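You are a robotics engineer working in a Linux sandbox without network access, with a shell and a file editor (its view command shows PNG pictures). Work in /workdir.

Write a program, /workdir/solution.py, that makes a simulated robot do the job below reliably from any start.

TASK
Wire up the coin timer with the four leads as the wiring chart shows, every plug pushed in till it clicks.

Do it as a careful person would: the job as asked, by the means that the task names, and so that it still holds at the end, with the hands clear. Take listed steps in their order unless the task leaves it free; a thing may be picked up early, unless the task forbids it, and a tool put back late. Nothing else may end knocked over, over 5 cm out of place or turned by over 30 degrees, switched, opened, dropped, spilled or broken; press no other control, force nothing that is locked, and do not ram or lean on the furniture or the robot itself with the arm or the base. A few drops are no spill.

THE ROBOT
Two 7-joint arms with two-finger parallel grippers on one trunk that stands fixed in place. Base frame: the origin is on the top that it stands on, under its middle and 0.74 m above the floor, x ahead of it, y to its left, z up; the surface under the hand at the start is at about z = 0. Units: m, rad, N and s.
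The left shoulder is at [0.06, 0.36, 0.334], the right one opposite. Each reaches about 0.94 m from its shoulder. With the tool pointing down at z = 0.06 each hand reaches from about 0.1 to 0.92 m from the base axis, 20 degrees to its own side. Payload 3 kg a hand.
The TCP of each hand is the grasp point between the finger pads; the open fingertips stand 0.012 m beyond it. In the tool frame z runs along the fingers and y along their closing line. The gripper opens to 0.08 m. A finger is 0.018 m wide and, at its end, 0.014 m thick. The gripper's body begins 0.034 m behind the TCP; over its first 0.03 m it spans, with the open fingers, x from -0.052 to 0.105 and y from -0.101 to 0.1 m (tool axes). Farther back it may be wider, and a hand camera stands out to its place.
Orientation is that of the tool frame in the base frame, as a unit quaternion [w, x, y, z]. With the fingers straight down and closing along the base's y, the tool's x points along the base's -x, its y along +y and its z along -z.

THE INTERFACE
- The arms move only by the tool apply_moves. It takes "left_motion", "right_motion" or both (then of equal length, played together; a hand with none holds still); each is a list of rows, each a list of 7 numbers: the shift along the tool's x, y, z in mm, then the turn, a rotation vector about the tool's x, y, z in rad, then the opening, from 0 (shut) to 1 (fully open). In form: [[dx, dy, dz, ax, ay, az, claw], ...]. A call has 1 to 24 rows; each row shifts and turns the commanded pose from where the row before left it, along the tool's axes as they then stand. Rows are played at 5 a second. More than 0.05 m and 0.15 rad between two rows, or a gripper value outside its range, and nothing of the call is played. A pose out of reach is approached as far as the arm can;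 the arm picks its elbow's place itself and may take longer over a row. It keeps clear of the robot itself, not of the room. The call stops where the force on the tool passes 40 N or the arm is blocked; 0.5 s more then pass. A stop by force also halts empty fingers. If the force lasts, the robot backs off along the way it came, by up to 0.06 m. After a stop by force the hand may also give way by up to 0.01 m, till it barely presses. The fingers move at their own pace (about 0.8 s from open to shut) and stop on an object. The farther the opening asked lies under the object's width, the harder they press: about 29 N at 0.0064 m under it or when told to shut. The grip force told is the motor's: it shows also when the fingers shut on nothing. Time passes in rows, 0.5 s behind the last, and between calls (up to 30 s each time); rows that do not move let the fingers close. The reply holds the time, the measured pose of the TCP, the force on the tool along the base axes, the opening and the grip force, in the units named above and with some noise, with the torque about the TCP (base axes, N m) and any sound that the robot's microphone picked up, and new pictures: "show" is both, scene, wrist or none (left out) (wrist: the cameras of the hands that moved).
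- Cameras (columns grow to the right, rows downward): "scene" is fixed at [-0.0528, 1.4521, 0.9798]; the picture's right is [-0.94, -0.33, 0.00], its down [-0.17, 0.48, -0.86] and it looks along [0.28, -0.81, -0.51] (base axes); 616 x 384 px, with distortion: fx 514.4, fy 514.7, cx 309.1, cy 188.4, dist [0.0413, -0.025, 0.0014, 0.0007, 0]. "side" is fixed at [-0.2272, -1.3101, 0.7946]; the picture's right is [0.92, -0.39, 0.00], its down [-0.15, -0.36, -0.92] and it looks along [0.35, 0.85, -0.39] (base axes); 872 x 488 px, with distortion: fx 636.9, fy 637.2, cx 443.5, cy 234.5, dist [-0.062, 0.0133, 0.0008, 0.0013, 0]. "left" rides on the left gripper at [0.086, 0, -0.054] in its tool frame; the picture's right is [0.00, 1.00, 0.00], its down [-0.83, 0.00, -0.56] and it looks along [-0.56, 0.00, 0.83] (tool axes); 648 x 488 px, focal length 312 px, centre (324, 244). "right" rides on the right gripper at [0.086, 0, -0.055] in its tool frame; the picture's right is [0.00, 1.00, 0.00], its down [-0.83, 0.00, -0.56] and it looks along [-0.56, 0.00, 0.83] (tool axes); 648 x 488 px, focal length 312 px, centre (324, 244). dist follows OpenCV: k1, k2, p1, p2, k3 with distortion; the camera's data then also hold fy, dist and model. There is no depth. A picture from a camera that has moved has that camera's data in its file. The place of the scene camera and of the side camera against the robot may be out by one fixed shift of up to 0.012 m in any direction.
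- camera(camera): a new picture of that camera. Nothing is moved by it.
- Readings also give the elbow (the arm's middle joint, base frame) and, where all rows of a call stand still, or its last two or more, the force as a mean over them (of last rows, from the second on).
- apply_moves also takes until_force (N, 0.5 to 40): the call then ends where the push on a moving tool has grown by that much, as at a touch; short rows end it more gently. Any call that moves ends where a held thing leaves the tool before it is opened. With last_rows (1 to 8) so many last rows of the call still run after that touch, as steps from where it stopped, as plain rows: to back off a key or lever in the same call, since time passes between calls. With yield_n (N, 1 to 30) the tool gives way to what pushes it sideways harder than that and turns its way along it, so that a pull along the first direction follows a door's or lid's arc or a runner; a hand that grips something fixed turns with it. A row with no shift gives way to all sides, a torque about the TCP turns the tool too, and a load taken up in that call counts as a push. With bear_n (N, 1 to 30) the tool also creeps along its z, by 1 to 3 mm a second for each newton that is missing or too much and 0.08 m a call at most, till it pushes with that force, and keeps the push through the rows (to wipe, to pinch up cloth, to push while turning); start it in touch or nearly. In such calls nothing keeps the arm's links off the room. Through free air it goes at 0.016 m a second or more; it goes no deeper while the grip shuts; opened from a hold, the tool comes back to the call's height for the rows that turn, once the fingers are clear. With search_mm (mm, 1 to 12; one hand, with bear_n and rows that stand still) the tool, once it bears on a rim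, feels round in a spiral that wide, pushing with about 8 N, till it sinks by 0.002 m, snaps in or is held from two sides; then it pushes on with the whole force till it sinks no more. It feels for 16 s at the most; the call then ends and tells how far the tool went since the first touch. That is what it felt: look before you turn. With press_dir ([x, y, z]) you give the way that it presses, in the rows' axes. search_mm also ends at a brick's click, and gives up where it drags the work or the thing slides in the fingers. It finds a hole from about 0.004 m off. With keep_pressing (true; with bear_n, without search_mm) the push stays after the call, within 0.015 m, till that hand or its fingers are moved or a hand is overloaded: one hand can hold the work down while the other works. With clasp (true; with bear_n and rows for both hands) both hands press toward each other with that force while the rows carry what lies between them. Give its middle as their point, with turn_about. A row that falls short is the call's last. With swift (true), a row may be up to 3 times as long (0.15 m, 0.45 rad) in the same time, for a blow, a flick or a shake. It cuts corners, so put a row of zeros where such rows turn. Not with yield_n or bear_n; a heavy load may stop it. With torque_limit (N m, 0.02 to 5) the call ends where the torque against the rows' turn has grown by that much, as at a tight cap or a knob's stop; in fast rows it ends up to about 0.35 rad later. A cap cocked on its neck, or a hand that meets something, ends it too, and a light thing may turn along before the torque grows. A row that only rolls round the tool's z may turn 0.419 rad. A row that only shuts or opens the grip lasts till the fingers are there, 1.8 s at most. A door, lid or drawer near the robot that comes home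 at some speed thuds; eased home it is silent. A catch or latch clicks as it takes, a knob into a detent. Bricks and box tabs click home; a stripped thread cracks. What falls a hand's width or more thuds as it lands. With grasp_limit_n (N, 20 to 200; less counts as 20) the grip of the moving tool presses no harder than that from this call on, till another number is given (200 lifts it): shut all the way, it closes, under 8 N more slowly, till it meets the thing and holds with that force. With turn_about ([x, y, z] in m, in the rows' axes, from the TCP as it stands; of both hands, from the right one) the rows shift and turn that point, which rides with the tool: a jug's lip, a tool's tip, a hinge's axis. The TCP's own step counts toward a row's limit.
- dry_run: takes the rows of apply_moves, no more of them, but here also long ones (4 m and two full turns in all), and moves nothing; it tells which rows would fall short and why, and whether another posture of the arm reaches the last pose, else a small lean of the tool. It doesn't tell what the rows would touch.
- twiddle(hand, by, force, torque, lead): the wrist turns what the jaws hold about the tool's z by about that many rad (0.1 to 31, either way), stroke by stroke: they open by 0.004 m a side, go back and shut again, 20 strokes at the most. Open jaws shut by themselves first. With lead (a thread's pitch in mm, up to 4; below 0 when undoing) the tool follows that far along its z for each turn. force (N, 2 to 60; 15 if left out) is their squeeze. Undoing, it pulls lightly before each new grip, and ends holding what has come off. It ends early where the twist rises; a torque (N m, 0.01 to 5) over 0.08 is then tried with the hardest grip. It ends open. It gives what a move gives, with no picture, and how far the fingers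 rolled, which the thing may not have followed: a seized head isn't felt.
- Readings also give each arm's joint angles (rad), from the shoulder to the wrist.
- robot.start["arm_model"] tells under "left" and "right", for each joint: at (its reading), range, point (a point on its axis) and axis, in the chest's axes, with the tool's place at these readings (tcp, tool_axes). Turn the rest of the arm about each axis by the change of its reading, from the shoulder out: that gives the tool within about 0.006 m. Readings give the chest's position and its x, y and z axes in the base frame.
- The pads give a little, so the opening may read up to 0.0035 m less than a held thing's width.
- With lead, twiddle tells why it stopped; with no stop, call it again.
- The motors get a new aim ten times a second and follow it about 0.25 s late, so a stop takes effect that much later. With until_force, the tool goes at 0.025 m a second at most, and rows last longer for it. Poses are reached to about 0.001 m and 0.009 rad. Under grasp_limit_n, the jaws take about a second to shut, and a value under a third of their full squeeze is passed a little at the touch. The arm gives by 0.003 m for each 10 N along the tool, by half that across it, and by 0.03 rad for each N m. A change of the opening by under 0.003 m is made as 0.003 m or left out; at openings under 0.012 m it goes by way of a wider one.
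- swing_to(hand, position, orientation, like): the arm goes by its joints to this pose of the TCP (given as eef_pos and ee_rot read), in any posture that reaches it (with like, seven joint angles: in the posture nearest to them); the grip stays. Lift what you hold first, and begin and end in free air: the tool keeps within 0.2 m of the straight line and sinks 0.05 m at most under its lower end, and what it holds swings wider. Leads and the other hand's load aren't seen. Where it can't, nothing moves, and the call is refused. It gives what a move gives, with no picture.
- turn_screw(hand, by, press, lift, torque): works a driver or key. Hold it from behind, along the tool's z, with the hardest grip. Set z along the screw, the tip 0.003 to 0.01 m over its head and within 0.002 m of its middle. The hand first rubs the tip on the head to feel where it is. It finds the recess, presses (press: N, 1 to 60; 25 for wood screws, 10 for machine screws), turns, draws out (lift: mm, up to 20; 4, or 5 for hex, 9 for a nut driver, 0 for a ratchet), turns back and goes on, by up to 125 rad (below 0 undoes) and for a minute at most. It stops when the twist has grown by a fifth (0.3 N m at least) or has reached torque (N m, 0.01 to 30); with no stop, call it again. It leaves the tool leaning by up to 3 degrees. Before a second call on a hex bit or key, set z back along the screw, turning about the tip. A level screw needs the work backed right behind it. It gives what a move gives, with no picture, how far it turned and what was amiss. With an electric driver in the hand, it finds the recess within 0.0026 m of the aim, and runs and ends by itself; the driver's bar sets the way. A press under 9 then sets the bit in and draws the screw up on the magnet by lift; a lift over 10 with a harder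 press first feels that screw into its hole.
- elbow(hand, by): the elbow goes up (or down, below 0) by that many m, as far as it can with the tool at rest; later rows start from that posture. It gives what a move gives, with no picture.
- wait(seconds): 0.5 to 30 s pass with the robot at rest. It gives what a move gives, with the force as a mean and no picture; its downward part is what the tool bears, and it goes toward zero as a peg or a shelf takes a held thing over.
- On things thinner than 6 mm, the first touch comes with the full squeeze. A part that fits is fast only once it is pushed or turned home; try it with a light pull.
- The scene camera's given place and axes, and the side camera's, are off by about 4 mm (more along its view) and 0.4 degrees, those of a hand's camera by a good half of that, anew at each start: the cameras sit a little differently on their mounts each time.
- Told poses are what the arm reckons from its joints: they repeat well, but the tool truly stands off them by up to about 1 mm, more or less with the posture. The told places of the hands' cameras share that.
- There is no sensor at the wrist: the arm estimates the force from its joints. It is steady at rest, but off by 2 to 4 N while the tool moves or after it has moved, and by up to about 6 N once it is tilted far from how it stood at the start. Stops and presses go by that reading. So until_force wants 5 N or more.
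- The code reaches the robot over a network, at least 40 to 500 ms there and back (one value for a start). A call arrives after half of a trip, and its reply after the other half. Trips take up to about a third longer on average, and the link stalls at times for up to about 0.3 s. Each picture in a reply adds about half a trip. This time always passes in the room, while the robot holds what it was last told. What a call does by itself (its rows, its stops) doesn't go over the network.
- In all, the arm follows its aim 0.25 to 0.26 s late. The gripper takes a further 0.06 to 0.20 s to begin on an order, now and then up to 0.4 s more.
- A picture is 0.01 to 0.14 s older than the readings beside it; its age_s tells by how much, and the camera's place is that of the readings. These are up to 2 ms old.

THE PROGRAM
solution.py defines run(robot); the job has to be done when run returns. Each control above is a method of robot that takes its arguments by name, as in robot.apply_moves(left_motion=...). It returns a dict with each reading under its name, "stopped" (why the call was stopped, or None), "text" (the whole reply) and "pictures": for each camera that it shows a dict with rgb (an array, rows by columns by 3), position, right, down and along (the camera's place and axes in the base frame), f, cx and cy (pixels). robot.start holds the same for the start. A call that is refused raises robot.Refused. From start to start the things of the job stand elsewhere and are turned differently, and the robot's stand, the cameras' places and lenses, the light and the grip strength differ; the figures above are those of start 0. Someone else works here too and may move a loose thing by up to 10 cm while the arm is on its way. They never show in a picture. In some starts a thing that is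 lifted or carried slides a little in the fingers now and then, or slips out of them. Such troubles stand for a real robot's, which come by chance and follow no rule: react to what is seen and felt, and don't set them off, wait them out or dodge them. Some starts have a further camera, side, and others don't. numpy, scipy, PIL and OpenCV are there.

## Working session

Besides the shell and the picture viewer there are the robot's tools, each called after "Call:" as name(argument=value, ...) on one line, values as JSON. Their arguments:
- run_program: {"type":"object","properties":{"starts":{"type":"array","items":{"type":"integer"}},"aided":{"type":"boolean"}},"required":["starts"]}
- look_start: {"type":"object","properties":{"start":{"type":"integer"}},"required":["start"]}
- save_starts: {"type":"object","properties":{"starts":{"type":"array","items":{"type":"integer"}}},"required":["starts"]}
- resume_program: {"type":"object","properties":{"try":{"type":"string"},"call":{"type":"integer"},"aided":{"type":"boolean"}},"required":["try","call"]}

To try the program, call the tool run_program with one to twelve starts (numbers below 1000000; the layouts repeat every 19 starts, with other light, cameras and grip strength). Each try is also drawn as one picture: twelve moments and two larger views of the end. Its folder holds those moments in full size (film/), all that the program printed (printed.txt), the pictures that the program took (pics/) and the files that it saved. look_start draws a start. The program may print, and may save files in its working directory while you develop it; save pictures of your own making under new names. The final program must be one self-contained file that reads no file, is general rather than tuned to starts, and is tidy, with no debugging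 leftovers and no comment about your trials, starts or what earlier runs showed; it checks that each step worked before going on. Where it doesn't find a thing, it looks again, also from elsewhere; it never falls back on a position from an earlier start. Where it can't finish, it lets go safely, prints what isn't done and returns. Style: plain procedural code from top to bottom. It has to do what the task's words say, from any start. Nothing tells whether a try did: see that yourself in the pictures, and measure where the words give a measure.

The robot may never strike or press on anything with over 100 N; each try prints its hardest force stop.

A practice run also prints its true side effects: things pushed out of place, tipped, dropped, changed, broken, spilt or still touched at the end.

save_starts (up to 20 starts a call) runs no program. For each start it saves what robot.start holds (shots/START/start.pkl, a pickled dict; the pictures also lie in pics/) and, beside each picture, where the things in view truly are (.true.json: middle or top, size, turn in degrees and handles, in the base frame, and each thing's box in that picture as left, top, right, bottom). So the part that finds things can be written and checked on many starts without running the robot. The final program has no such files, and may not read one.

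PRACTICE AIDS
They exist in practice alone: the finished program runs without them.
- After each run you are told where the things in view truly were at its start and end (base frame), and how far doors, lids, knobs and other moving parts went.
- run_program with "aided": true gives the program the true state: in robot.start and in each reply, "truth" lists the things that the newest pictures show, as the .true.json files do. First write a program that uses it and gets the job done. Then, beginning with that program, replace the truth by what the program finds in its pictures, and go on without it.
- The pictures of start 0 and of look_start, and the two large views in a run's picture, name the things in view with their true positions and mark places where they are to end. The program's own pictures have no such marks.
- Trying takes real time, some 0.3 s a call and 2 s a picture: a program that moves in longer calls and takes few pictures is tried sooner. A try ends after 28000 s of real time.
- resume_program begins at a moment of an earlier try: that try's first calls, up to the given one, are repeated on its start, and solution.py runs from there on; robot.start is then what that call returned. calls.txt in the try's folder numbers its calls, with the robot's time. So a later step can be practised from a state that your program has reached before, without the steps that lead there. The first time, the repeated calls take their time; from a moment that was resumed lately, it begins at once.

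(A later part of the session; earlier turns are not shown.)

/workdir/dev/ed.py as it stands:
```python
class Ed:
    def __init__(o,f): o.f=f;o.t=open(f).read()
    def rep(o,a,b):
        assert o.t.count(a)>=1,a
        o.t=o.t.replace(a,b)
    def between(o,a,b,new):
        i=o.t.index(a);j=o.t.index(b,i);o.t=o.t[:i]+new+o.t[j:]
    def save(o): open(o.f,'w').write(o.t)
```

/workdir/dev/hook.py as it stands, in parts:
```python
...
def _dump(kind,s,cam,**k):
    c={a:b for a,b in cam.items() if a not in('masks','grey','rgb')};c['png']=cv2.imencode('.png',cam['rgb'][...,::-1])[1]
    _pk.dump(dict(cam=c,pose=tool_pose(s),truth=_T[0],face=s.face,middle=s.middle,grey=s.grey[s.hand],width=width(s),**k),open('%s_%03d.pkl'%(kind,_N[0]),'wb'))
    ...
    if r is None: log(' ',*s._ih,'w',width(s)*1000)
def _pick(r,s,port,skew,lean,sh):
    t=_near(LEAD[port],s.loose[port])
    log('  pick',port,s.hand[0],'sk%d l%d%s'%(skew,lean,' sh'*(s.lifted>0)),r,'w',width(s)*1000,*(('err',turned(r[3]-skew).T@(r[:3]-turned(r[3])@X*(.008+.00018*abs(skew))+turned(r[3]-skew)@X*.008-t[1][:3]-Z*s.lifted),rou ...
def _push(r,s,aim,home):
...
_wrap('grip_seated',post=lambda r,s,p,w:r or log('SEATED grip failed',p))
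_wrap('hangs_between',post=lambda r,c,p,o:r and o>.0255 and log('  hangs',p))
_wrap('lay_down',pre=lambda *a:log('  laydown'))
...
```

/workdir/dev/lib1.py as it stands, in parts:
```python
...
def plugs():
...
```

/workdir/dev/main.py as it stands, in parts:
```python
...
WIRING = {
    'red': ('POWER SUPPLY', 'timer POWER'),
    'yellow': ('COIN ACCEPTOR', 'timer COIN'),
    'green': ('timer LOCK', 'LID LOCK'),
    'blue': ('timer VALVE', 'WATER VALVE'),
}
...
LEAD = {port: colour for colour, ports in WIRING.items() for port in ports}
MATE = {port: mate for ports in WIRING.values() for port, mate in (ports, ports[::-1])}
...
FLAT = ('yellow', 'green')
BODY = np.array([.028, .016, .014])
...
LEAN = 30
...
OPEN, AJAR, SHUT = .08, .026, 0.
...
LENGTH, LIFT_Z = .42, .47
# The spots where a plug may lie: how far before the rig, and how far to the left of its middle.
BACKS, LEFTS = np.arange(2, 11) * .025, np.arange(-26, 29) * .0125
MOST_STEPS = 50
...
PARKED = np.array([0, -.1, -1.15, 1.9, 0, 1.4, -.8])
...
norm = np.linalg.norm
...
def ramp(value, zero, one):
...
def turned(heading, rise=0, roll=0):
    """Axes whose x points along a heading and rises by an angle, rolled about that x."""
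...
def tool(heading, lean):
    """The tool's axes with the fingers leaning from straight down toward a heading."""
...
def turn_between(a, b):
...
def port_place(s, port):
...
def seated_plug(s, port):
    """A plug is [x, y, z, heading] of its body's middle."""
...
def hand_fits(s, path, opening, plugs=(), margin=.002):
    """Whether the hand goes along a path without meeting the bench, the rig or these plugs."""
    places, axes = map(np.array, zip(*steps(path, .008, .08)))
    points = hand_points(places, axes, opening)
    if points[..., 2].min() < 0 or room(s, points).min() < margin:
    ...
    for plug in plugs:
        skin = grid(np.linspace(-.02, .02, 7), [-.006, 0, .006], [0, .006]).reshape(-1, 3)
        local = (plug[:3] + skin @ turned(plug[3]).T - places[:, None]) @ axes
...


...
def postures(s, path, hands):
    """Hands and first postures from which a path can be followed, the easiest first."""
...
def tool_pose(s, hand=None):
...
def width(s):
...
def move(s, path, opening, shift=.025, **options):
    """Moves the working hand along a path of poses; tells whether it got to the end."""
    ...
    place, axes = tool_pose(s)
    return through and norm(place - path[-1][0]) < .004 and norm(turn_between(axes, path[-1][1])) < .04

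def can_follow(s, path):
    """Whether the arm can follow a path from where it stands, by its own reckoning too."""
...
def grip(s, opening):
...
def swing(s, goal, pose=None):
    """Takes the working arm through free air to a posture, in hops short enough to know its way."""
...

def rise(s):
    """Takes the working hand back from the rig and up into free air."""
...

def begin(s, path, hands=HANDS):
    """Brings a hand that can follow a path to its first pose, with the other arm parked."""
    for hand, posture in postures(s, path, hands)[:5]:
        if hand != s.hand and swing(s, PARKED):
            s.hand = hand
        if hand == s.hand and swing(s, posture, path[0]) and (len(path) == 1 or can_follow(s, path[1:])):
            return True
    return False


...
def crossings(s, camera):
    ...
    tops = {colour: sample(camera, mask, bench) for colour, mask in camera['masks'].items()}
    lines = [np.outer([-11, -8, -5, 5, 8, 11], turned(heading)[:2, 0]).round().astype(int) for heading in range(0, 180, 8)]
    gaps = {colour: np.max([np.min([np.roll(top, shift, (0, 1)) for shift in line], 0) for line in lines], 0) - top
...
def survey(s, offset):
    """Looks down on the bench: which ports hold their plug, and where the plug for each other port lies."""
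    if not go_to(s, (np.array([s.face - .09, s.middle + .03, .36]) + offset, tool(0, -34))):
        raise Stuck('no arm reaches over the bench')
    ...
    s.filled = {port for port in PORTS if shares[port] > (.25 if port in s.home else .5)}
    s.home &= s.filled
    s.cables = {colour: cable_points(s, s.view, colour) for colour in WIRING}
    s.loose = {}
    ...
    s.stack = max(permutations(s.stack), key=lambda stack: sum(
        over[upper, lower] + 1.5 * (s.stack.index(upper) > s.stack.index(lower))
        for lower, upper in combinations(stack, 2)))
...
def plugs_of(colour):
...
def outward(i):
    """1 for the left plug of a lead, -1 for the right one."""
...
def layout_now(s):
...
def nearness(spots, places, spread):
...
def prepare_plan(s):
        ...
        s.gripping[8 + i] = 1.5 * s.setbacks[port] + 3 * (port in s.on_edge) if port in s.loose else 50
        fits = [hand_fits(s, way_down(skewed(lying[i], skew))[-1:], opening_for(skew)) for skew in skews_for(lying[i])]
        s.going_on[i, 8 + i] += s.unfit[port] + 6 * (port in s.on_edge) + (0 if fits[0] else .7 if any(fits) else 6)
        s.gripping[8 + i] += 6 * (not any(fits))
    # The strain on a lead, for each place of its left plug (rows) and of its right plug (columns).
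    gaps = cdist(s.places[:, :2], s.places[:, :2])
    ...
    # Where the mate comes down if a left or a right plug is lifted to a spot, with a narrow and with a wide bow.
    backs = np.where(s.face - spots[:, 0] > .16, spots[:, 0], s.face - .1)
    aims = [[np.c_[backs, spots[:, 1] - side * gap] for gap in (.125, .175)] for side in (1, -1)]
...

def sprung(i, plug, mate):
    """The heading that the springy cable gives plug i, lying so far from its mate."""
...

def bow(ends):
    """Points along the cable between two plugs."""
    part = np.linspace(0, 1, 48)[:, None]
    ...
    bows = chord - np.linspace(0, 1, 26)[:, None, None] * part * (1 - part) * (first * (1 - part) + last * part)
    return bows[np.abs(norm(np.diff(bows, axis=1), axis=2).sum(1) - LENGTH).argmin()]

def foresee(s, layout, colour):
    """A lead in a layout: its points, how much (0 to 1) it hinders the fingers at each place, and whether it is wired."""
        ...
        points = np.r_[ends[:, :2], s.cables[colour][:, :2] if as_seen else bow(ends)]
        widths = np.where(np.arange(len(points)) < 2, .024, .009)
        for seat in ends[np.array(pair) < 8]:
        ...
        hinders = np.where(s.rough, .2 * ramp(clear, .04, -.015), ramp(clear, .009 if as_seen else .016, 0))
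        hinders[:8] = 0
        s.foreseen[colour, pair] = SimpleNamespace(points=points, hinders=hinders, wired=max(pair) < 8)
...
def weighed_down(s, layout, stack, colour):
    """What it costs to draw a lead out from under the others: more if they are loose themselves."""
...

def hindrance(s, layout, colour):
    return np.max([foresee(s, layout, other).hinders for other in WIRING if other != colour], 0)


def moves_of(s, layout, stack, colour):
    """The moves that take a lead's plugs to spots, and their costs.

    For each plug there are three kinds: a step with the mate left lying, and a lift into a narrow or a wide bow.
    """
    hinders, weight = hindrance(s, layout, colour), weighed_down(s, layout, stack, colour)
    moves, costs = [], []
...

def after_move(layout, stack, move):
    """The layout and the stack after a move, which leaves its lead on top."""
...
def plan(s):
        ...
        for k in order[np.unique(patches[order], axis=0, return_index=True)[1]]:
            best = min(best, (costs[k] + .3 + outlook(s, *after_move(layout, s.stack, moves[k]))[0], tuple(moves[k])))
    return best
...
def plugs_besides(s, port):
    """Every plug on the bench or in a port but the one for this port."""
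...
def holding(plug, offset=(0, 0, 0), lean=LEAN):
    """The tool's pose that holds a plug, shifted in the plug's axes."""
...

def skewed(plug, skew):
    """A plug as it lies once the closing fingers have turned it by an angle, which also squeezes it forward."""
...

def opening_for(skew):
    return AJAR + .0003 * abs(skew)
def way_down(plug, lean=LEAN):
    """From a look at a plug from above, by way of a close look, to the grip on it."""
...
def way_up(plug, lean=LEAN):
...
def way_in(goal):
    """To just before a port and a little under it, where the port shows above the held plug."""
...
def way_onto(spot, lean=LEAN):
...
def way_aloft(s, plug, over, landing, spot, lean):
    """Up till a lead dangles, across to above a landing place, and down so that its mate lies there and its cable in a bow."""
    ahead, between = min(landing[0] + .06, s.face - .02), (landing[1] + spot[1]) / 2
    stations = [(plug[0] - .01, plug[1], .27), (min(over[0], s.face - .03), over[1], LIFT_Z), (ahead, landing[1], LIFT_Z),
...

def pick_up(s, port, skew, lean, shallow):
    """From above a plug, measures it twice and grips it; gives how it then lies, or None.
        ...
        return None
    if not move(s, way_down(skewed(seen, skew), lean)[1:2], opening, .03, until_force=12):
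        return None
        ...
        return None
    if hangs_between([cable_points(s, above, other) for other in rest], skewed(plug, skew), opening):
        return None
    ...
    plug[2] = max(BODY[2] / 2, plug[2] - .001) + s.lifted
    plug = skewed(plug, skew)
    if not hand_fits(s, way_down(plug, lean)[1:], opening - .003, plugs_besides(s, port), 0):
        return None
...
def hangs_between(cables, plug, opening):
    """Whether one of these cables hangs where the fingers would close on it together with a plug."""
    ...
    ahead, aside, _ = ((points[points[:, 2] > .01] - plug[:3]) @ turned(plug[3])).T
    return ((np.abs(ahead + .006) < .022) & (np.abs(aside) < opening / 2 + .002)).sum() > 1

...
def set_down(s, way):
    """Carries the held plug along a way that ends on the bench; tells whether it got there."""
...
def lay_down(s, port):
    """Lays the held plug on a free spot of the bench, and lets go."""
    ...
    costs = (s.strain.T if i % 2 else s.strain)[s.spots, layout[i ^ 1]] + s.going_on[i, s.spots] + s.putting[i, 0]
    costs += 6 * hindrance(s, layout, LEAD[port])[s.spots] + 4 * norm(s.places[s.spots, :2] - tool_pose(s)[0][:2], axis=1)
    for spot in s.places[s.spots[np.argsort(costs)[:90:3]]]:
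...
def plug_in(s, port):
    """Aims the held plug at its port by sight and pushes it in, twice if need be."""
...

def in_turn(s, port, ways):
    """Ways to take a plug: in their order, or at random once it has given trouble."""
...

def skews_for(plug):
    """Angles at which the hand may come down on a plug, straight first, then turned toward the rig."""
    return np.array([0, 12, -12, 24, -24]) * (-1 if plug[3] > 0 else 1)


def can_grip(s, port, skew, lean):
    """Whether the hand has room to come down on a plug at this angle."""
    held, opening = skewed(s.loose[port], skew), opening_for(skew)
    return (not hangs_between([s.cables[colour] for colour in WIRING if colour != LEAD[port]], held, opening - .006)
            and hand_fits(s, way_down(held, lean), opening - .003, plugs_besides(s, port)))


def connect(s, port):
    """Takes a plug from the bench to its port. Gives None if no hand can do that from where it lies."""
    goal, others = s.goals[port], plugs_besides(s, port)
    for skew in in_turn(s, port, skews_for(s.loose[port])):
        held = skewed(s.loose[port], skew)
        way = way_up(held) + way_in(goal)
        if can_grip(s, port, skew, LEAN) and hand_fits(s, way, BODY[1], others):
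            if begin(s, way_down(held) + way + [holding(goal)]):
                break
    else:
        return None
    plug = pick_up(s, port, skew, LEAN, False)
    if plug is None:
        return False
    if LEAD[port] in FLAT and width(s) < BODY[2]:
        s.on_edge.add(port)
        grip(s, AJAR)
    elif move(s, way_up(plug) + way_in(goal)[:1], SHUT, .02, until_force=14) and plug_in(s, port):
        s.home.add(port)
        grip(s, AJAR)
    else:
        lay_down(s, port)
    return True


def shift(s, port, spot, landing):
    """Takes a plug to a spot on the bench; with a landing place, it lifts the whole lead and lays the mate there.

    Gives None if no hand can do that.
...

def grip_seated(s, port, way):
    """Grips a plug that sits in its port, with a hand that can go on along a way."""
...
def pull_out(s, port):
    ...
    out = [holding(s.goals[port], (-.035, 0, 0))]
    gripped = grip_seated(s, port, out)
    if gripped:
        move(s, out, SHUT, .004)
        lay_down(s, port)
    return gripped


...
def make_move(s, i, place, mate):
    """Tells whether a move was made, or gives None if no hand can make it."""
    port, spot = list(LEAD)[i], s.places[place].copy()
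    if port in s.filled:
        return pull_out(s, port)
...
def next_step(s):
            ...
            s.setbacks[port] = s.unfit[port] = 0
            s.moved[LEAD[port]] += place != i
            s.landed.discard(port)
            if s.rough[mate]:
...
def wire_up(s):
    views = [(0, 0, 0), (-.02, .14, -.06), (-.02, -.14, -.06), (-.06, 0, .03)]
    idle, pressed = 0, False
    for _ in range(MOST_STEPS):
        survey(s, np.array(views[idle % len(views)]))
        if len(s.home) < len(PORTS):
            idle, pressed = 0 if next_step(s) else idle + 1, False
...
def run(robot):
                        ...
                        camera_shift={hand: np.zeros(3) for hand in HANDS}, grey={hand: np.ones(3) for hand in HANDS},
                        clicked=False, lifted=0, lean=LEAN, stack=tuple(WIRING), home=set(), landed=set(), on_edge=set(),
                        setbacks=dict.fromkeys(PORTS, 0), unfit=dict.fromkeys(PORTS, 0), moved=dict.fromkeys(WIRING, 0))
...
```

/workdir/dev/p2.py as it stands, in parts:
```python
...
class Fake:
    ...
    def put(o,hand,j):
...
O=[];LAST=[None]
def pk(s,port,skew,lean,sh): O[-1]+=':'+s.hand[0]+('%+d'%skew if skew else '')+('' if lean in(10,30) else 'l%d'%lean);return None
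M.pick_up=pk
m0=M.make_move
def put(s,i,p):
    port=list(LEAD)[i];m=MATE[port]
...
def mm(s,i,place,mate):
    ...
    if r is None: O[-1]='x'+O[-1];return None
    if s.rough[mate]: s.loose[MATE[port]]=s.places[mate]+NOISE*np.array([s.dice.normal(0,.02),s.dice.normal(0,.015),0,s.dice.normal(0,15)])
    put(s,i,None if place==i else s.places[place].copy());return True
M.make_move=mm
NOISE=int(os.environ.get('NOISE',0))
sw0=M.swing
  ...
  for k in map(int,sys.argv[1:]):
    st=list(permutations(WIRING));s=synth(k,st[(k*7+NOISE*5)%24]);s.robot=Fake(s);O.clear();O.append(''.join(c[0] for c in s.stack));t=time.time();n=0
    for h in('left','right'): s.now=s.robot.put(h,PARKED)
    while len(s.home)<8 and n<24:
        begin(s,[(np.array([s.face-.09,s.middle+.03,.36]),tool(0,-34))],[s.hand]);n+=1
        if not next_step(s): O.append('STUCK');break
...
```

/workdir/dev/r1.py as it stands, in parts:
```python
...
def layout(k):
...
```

```bash
cd /workdir/dev && python - <<'E'
from ed import Ed
e=Ed('main.py')
e.rep("np.outer([-11, -8, -5, 5, 8, 11], turned(heading)[:2, 0]).round().astype(int) for heading in range(0, 180, 8)]","np.outer([-11, -8, 8, 11], turned(heading)[:2, 0]).round().astype(int) for heading in range(0, 180, 6)]")
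e.rep("BACKS, LEFTS = np.arange(2, 11) * .025","BACKS, LEFTS = np.arange(2, 9) * .025")
e.rep("norm(place - path[-1][0]) < .004 and norm(turn_between(axes, path[-1][1])) < .04","norm(place - path[-1][0]) < .008 and norm(turn_between(axes, path[-1][1])) < .05")
# rise
e.between("def rise(s):","def begin(","""def way_off(place, axes):
    \"\"\"From a pose near the bench back along the fingers, and up into free air.\"\"\"
    back = place - axes @ Z * .03 + Z * .01
    return [(back, axes), (np.append(back[:2], .21), axes)]


def rise(s):
    if tool_pose(s)[0][2] < .19:
        move(s, way_off(*tool_pose(s)), width(s), .02)


""")
e.rep("""    for hand, posture in postures(s, path, hands)[:5]:
        if hand != s.hand and swing(s, PARKED):
            s.hand = hand
        if hand == s.hand and swing(s, posture, path[0]) and (len(path) == 1 or can_follow(s, path[1:])):
            return True
    return False
""","""    for hand, posture in postures(s, path, hands)[:4]:
        if hand != s.hand and swing(s, PARKED):
            s.hand = hand
        if hand == s.hand and swing(s, posture, path[0]) and (len(path) == 1 or can_follow(s, path[1:])):
            return True
        s.misses += 1
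    return False
""")
# survey
e.rep("np.array([s.face - .09, s.middle + .03, .36]) + offset","np.array([s.face - .06, s.middle + .03, .36]) + offset")
e.rep("    s.home &= s.filled\n    s.cables","    s.cables")
e.rep("over[upper, lower] + 1.5 * (","over[upper, lower] + (")
# planner
e.between("        fits = [hand_fits(s, way_down(skewed(lying[i]","    # The strain on a lead","""        fits = [hand_fits(s, way_down(gripped(lying[i], skew))[-1:], opening_for(skew)) for skew in skews_for(lying[i])]
        s.going_on[i, 8 + i] += s.unfit[port] + 6 * (port in s.on_edge) + (0 if fits[0] else .5 if any(fits) else 6)
        s.gripping[8 + i] += 6 * (not any(fits))
""")
e.between("    backs = np.where(s.face - spots[:, 0] > .16","def sprung(","""    backs = np.minimum(spots[:, 0] - .025, s.face - .125)
    aims = [[np.c_[backs, spots[:, 1] - side * gap] for gap in (.1125, .15)] for side in (1, -1)]
    misses = np.array([[cdist(aim, spots[:, :2]) for aim in pair] for pair in aims])
    s.landings = 16 + len(spots) + misses.argmin(3)
    # For each plug, kind of move and spot, the cost of putting the plug there. What was done before is not soon done again.
    s.putting = np.ones((8, 3, 1)) + 2 * np.abs(s.face - spots[:, 0] - .09)
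    s.putting[:, 1:] += .4 + 50 * np.tile(misses.min(3) > .005, (4, 1, 1))
    s.putting[:, 0] += 3 * nearness(s.places[8:16], spots, .025) * (np.abs(s.places[8:16, 3:]) < 30)
    for i, spot in s.done:
        s.putting[i] += nearness(spots, spot[None], .025)[:, 0]


""")
e.rep('''def bow(ends):
    """Points along the cable between two plugs."""''','''def bow(ends):
    """Points along the cable between two plugs, as seen from above."""''')
e.rep(".sum(1) - LENGTH).argmin()]",".sum(1) - LENGTH + .25 * ends[:, 2].sum()).argmin()]")
e.between("        widths = np.where(np.arange(len(points)) < 2","        hinders[:8] = 0","""        plug, hanging = np.zeros(len(points), bool), (cdist(points, ends[np.array(pair) < 8, :2]) < .1).any(1)
        plug[:2] = np.array(pair) >= 8
        dx, dy = (points[:, axis] - s.places[:, axis, None] for axis in (0, 1))
        cos, sin = (turn(np.radians(s.places[:, 3:])) for turn in (np.cos, np.sin))
        ahead, aside = dx * cos + dy * sin, dy * cos - dx * sin
        clear = np.hypot(np.maximum(np.abs(ahead + .006) - .018, 0), aside) - np.where(plug, .03, .013)
        near = ramp(clear, .015 + .015 * s.rough[:, None], -.002)
        # A cable that lies flat is only a small nuisance, unless it is laid over a plug.
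        laid_over = 8 if as_seen else 16
        near[laid_over:, ~plug & ~hanging] *= .35
        hinders = near.max(1) * (1 - .15 * s.rough)
""")
e.between("def hindrance(","def moves_of","""def hindrance(s, layout, colour):
    \"\"\"For each place, the cost of taking a plug there from between the other leads, and that of counting on it.\"\"\"
    hinders = np.max([foresee(s, layout, other).hinders for other in WIRING if other != colour], 0)
    return s.gripping + 6 * ramp(hinders, .75, 1), 3 * hinders ** 2


""")
e.between("    hinders, weight = hindrance(s, layout, colour), weighed_down","def after_move","""    (grips, risks), weight = hindrance(s, layout, colour), weighed_down(s, layout, stack, colour)
    moves, costs = [], []
    for i in plugs_of(colour):
        here, mate = layout[i], layout[i ^ 1]
        take = .3 * s.moved[colour] + grips[here] + s.putting[i] + risks[s.spots] / 2
        take += (s.taking[:, here, None] + s.taking[:, s.spots]).min(0)
        take[0] += (s.strain.T if i % 2 else s.strain)[s.spots, mate] + 5 * (weight > 0) + 50 * (here < 8)
        take[1:] += risks[s.landings[i % 2]] / 2 + weight + 3 * (here < 8) + 50 * (mate < 8)
        mates = np.vstack([np.full(len(s.spots), mate), s.landings[i % 2]])
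        moves.append(np.stack(np.broadcast_arrays(i, s.spots, mates), -1))
        costs.append(take)
    return np.reshape(moves, (-1, 3)), np.ravel(costs)


def wiring_costs(s, layout, colour, lefts, rights):
    \"\"\"What it costs to plug in a lead from these places of its plugs: with the left one first, and with the right one.

    The plug that may give trouble had better go first, while the lead can still be laid anew.
    \"\"\"
    (left, right), (grips, risks) = plugs_of(colour), hindrance(s, layout, colour)
    both = grips[lefts] + s.going_on[left, lefts] + grips[rights] + s.going_on[right, rights]
    return both + np.array([s.strain[left, rights] + risks[rights] + 50 * (lefts < 8),
                            s.strain[lefts, right] + risks[lefts] + 50 * (rights < 8)])


def lead_outlook(s, layout, stack, colour):
    \"\"\"What it would cost to wire a lead next, and the first move of that.\"\"\"
    (left, right), (grips, risks) = plugs_of(colour), hindrance(s, layout, colour)
    moves, costs = moves_of(s, layout, stack, colour)
    lefts, rights = np.where(moves[:, 0] == left, moves[:, 1:].T, moves[:, :0:-1].T)
    wiring = wiring_costs(s, layout, colour, lefts, rights).min(0)
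    # The first move may also serve to bring the lead within reach for a lift.
    lifts = s.putting[left:right + 1] + (wiring + (risks[lefts] + risks[rights]) / 2).reshape(2, 3, -1)
    lifts = (s.taking[:, None, None, s.spots] + lifts)[:, :, 1:].min((2, 3))
    again = [(grips + (s.taking + lifts[:, end, None]).min(0))[places] for end, places in enumerate((lefts, rights))]
    costs += np.minimum(wiring, np.min(again, 0) + .3 * (s.moved[colour] + 1) + 5 * (np.minimum(lefts, rights) < 8))
    at_once = wiring_costs(s, layout, colour, layout[left], layout[right])
    if weighed_down(s, layout, stack, colour):
        at_once += 20 * max(norm(s.places[layout[i], :2] - s.places[i, :2]) for i in (left, right))
    # A plug that came down by itself goes first, since it may lie on its edge.
    at_once += [.2 * (list(LEAD)[i ^ 1] in s.landed) for i in (left, right)]
    first = left + int(at_once.argmin())
    return min((at_once.min(), (first, first, layout[first ^ 1])), (costs.min(), tuple(moves[costs.argmin()])))


""")
e.rep("(costs[k] + .3 + outlook","(costs[k] + .5 + outlook")
# gripping
e.between("def skewed(plug, skew):","def opening_for","""def gripped(plug, skew, aside=0):
    \"\"\"A plug as it lies once the closing fingers have turned it and pushed it aside. The turn squeezes it forward.\"\"\"
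    shift = turned(plug[3] + skew) @ [.008 + .00018 * abs(skew), aside, 0] - turned(plug[3]) @ X * .008
    return plug + np.append(shift, skew)


""")
e.between("    ahead, between = min(landing[0]","def pick_up","""    x, y = landing[0] + .022, landing[1] + .02 * np.sign(landing[1] - spot[1])
    ahead = min(x + .06, s.face - .02)
    stations = [(plug[0] - .01, plug[1], .27), (min(over[0], s.face - .03), over[1], LIFT_Z), (ahead, y, LIFT_Z), (ahead, y, .4),
                (x, y, .36), (x - .05, (y + spot[1]) / 2, .25), (spot[0] - .03, spot[1], .13)]
    return [(np.array(station), tool(0, lean)) for station in stations]


""")
e.rep("def pick_up(s, port, skew, lean, shallow):","def pick_up(s, port, skew, aside, lean, shallow):")
e.rep("way_down(skewed(seen, skew), lean)[1:2]","way_down(gripped(seen, skew, aside), lean)[1:2]")
e.rep("for other in rest], skewed(plug, skew), opening):","for other in rest], gripped(plug, skew, aside), opening - .004):")
e.rep("    plug = skewed(plug, skew)\n","    plug = gripped(plug, skew, aside)\n")
e.rep("opening - .003, plugs_besides(s, port), 0):","opening - .006, plugs_besides(s, port), 0):")
e.rep("[-.006, 0, .006], [0, .006]).reshape","[-.008, 0, .008], [0, .006]).reshape")
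e.rep("(np.abs(aside) < opening / 2 + .002)).sum() > 1","(np.abs(aside) < opening / 2 + .002)).sum() > 3")
e.rep("""    costs += 6 * hindrance(s, layout, LEAD[port])[s.spots] + 4""","""    costs += sum(hindrance(s, layout, LEAD[port]))[s.spots] + 4""")
e.between("def in_turn(s, port, ways):","def grip_seated","""def skews_for(plug):
    \"\"\"Angles at which the hand may come down on a plug, straight first, then turned toward the rig.\"\"\"
    return np.array([0, 12, -12, 24, -24]) * (-1 if plug[3] > 0 else 1)


def grips_for(s, port, leans):
    \"\"\"The ways (skew, shift aside, lean) in which the hand has room to come down on a plug, the plainest first.

    Once a plug has given trouble, they are taken at random.
    \"\"\"
    plug, cables = s.loose[port], [s.cables[colour] for colour in WIRING if colour != LEAD[port]]
    grips = []
    for skew, lean in product(skews_for(plug), leans):
        for aside in (0, .0035, -.0035):
            held, opening = gripped(plug, skew, aside), opening_for(skew)
            if hand_fits(s, way_down(held, lean), opening, plugs_besides(s, port)) and not hangs_between(cables, held, opening - .006):
                grips.append((skew, aside, lean))
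                break
    if s.setbacks[port] > 1:
        s.dice.shuffle(grips)
    return grips


def connect(s, port):
    \"\"\"Takes a plug from the bench to its port. Gives None if no hand can do that from where it lies.\"\"\"
    goal, others = s.goals[port], plugs_besides(s, port)
    for skew, aside, _ in grips_for(s, port, [LEAN]):
        held = gripped(s.loose[port], skew, aside)
        way = way_up(held) + way_in(goal)
        if s.misses < 4 and hand_fits(s, way, BODY[1] - .004, others) and begin(s, way_down(held) + way + [holding(goal)]):
            break
    else:
        return None
    plug = pick_up(s, port, skew, aside, LEAN, False)
    if plug is None:
        return False
    if LEAD[port] in FLAT and width(s) < BODY[2]:
        s.on_edge.add(port)
        grip(s, AJAR)
    elif move(s, way_up(plug) + way_in(goal)[:1], SHUT, .02, until_force=14) and plug_in(s, port):
        s.home.add(port)
        grip(s, AJAR)
    else:
        lay_down(s, port)
    return True


def shift(s, port, spot, landing):
    \"\"\"Takes a plug to a spot on the bench; with a landing place, it lifts the whole lead and lays the mate there.

    Gives None if no hand can do that.
    \"\"\"
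    plug, others = s.loose[port], plugs_besides(s, port)
    overs = [plug]
    if landing is not None:
        # The hand rises to above the mate if it can. But a lead that lies under another would wind round it so.
        free = not weighed_down(s, layout_now(s), s.stack, LEAD[port])
        overs = [*np.linspace(s.loose.get(MATE[port], plug), plug, 3)[:2 * free]]
        overs += [plug[:3] + Y * np.clip(landing[1] - plug[1], -most, most) for most in (0, .05, .1, .15)]
    for (skew, aside, lean), over in product(grips_for(s, port, (10, LEAN, 0))[:4], overs):
        held, onto = gripped(plug, skew, aside), way_onto(spot, lean)
        aloft = [] if landing is None else way_aloft(s, plug, over, landing, spot, lean)
        way = way_up(held, lean) + aloft + onto + way_off(*onto[-1])
        if s.misses < 4 and hand_fits(s, way, AJAR - .007, others) and begin(s, way_down(held, lean) + way):
            break
    else:
        return None
    plug = pick_up(s, port, skew, aside, lean, True)
    if plug is None:
        return False
    lifted = move(s, way_up(plug, lean) + aloft[:3], SHUT, .02, until_force=12)
    if lifted and (not aloft or move(s, aloft[3:], SHUT, .012)) and set_down(s, onto):
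        grip(s, AJAR)
    else:
        lay_down(s, port)
    return True


""")
e.rep("""    gripped = grip_seated(s, port, out)
    if gripped:
        move(s, out, SHUT, .004)
        lay_down(s, port)
    return gripped
""","""    if not grip_seated(s, port, out):
        return None
    move(s, out, SHUT, .004)
    s.home.discard(port)
    lay_down(s, port)
    return True
""")
e.rep("""    port, spot = list(LEAD)[i], s.places[place].copy()
""","""    port, spot, s.misses = list(LEAD)[i], s.places[place].copy(), 0
""")
e.rep("""            s.moved[LEAD[port]] += place != i
""","""            if place != i and port not in s.filled:
                s.moved[LEAD[port]] += 1
                s.done.append((i, s.places[place]))
""")
e.rep("""    views = [(0, 0, 0), (-.02, .14, -.06), (-.02, -.14, -.06), (-.06, 0, .03)]
""","""    views = np.array([(0, 0, 0), (-.02, .14, -.06), (-.02, -.14, -.06), (-.06, 0, .03)])
""")
e.rep("""        survey(s, np.array(views[idle % len(views)]))
""","""        survey(s, views[idle % len(views)])
        # A plug that has clicked counts as out only if a look from elsewhere misses it too.
        if s.home - s.filled:
            survey(s, views[(idle + 1) % len(views)])
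            s.home &= s.filled
""")
e.rep("clicked=False, lifted=0,","clicked=False, misses=0, done=[], lifted=0,")
e.save()

e=Ed('hook.py')
e.rep("def _pick(r,s,port,skew,lean,sh):","def _pick(r,s,port,skew,aside,lean,sh):")
e.rep("'sk%d l%d%s'%(skew,lean,' sh'*(s.lifted>0))","'sk%d %sl%d%s'%(skew,'as%+d '%(aside*1000) if aside else '',lean,' sh'*(s.lifted>0))")
e.rep("if k not in('masks','grey','rgb')" if 0 else "if a not in('masks','grey','rgb')","if a not in('masks','grey','rgb','vivid')")
e.rep("r and o>.0255 and log","r and o>.0215 and log")
e.save()
e=Ed('p1.py');e.rep("clicked=False,","clicked=False,misses=0,done=[],");e.save()
e=Ed('p2.py')
e.rep("def pk(s,port,skew,lean,sh): O[-1]+=':'+s.hand[0]+","def pk(s,port,skew,aside,lean,sh): O[-1]+=':'+s.hand[0]+'a'*(aside!=0)+")
e.between("def put(s,i,p):","def mm(","""def put(s,i,p,lift=False):
    port=list(LEAD)[i];m=MATE[port];N=lambda v:NOISE*s.dice.normal(0,v)
    if p is None: s.filled.add(port);s.home.add(port);del s.loose[port];p=seated_plug(s,port)
    else: s.loose[port]=p+[N(.002),N(.002),0,N(4)-10*outward(i)*lift];p=s.loose[port]
    q=s.loose.get(m,seated_plug(s,m))
    if m in s.loose and not lift:
        d=norm(q[:2]-p[:2])
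        if d>.33: q[:2]=p[:2]+(q[:2]-p[:2])*.33/d;O[-1]+='drag%.0f'%((d-.33)*1000)
        g=outward(i^1)*(q[1]-p[1])
        if port in s.filled: q[0]+=max(.003,(s.face-q[0]-.06)*.17)+N(.002);q[1]+=outward(i^1)*(.005-(g-.08)*.11)+N(.002)
        q[3]=outward(i^1)*np.clip((g-.11)*290+N(8),-25,60)
    c=LEAD[port];B=bow(np.array([p,q] if i%2==0 else [q,p]));z=np.full(48,.007)
    for pt in s.filled.intersection(WIRING[c]):
        near=np.abs(B[:,1]-port_place(s,pt)[1])<.07;z[near]=(.003+.039*ramp(s.face-B[:,0],.13,.045))[near]
    s.cables[c]=np.c_[B,z]
""")
e.rep("s.places[mate]+NOISE*np.array([s.dice.normal(0,.02),s.dice.normal(0,.015),0,s.dice.normal(0,15)])","s.places[mate]+NOISE*np.array([s.dice.normal(0,.012),s.dice.normal(0,.007),0,s.dice.normal(0,6)])+[0,0,0,-19*outward(i)]")
e.rep("put(s,i,None if place==i else s.places[place].copy());return True","put(s,i,None if place==i else s.places[place].copy(),s.rough[mate]);return True")
e.rep("s.face-.09,s.middle+.03","s.face-.06,s.middle+.03")
e.rep("st[(k*7+NOISE*5)%24]","st[(k*7+SEED*5)%24]");e.rep("NOISE=int(os.environ.get('NOISE',0))","NOISE=1;SEED=int(os.environ.get('SEED',0))")
e.rep("s.robot=Fake(s);","s.robot=Fake(s);s.dice=np.random.default_rng(k+100*SEED);")
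e.save()
E
rm -f /tmp/reach6*; export OMP_NUM_THREADS=1; (timeout 550 python p2.py 0 5 8 1 2 4 6 7 9 > /tmp/a.txt 2>&1 & timeout 550 python p2.py 10 17 3 11 12 13 14 15 16 18 > /tmp/b.txt 2>&1; wait); cat /tmp/a.txt /tmp/b.txt | cut -c1-420
```

```text
0 n11 rygb bR:l bL:l rL(100,150)~(125,0):r gR(100,-162)~(125,-50):r rR:r rL:r yL(75,125)~(125,12):r yR:r yL:r gL:r gR:r hops 54 13s
5 n11 ybgr rL:r rR:r bR(100,-150)~(125,0):r bL:r bR:r yR(125,-50)~(150,62):r-24 yR:r yL:r+12 gR(100,-162)~(125,-50):r gL:r gR:r hops 47 12s
8 n11 ygrb bL:ra bR:r-12 rL(100,150)~(125,0):r rR:r+12 rL:r yL(75,125)~(125,-25):r yR:r yL:r gR(100,-162)~(125,-50):r gL:r gR:r hops 46 9s
1 n12 yrbg bR(100,-175):l bL:l bR:l gR(75,-125)~(125,-12):r rR:r rL:r gL:r gR:r yL(50,50)~(125,-62):r yL(100,162)~(125,50):r yR:r yL:r hops 56 16s
2 n12 gyrb bR(100,-150):r bL:r bR:r rL(75,162):r rR:r rL:r yL(75,125)~(125,12):r gR(100,-150)~(125,-38):r yR:r yL:r gL:r gR:r hops 50 16s
4 n11 rbyg yL(50,-200):l+12 bL:l gL(150,-50)~(175,-200):r bR:la rR:l rL:r yL(75,125)~(125,12):r yR:r yL:r gR:l gL:l hops 77 18s
6 n11 bryg bR(75,-150):r bL:r bR:l gR(75,-125)~(125,-12):r rR:r rL:r gL:r gR:r yL(50,50)~(125,-62):l yR:l yL:l hops 75 17s
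7 n12 rybg bR(75,-150):l bL:r bR:l rL(100,150):r rR:r rL:r yL(75,125)~(125,12):r yR:r yL:r gR(100,-162)~(125,-50):r gL:r gR:r hops 71 15s
9 n12 gybr rL(100,150):ra rR:ra rL:r bR(100,-150):r bL:r bR:r gR(75,-125)~(125,25):r gL:r gR:r yL(100,162)~(125,50):r yR:r yL:r hops 51 16s
10 n11 bgry gR(175,-50)~(200,100):r rL:r rR:r yL(50,125)~(125,13):l yR:l yL:l bL:l bR:l gR(100,-50):l gL:r gR:r hops 66 17s
17 n14 bgyr xrR(100,238)~(125,350) xgR(75,212)~(125,325) xrL(125,-75)~(150,-225) rR(50,62):r yL(175,-188):l gR(50,-100)~(125,50):r gL:r gR:l rL:r rR:r+12 yL(50,-125):l yL(100,162)~(125,50):r yR:r yL:r bL(75,-75)~(125,-188):l bR:l bL:l hops 88 32s
3 n10 bygr rR:r rL:r yL(100,138)~(125,25):r bR:l bL:l-12 yR:r yL:r gL(100,-50)~(125,-162):r gR:r gL:r hops 55 11s
11 n11 rbgy yL(50,-200):r bL:r bR:r gR(75,-125)~(125,-12):r rR:r rL:r gL:r gR:r yL(100,162)~(125,50):r yR:r yL:r hops 50 17s
12 n12 gryb yL(200,-138):l bR:l-12 bL:l rL(75,150)~(125,0):r rR:r rL:r yL(75,125)~(125,-25):r yR:r yL:r gR(100,-162)~(125,-50):r-12 gL:r gR:r hops 56 14s
13 n12 brgy yL(150,-88):r rR:r rL:r bR(100,-150)~(125,0):r bL:r bR:l yL(75,125)~(125,-25):r yR:r yL:r gR(100,-162)~(125,-50):r gL:r gR:r hops 59 14s
14 n10 rgyb rR:r yL(175,62)~(200,-50):r rL:r bL:r bR:r gR(75,-125)~(125,-12):r gL:r-12 gR:r yR:r yL:r hops 48 15s
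15 n10 ygbr rL:ra rR:r+24 yL(75,150)~(125,38):r yR:r yL:r bL:r bR:l gR(100,-162)~(125,-50):r+12l0 gL:r gR:r hops 53 13s
16 n15 gbry yL(150,-88):l yL(175,-138):l rR(175,-100)~(200,50):r yL(75,125)~(125,-25):r yR:r yL:ra bL(100,-50)~(125,-162):r bR:l bL:l gR(100,-162)~(125,-50):r gL:r gR:r+12 rL(75,187)~(125,75):r rR:r rL:r hops 78 22s
18 n11 yrgb bL:r bR:l rL(75,150)~(125,0):r rR:r rL:r yL(75,125)~(125,-25):r yR:r yL:r gR(100,-162)~(125,-50):r gL:r gR:r hops 54 10s
```

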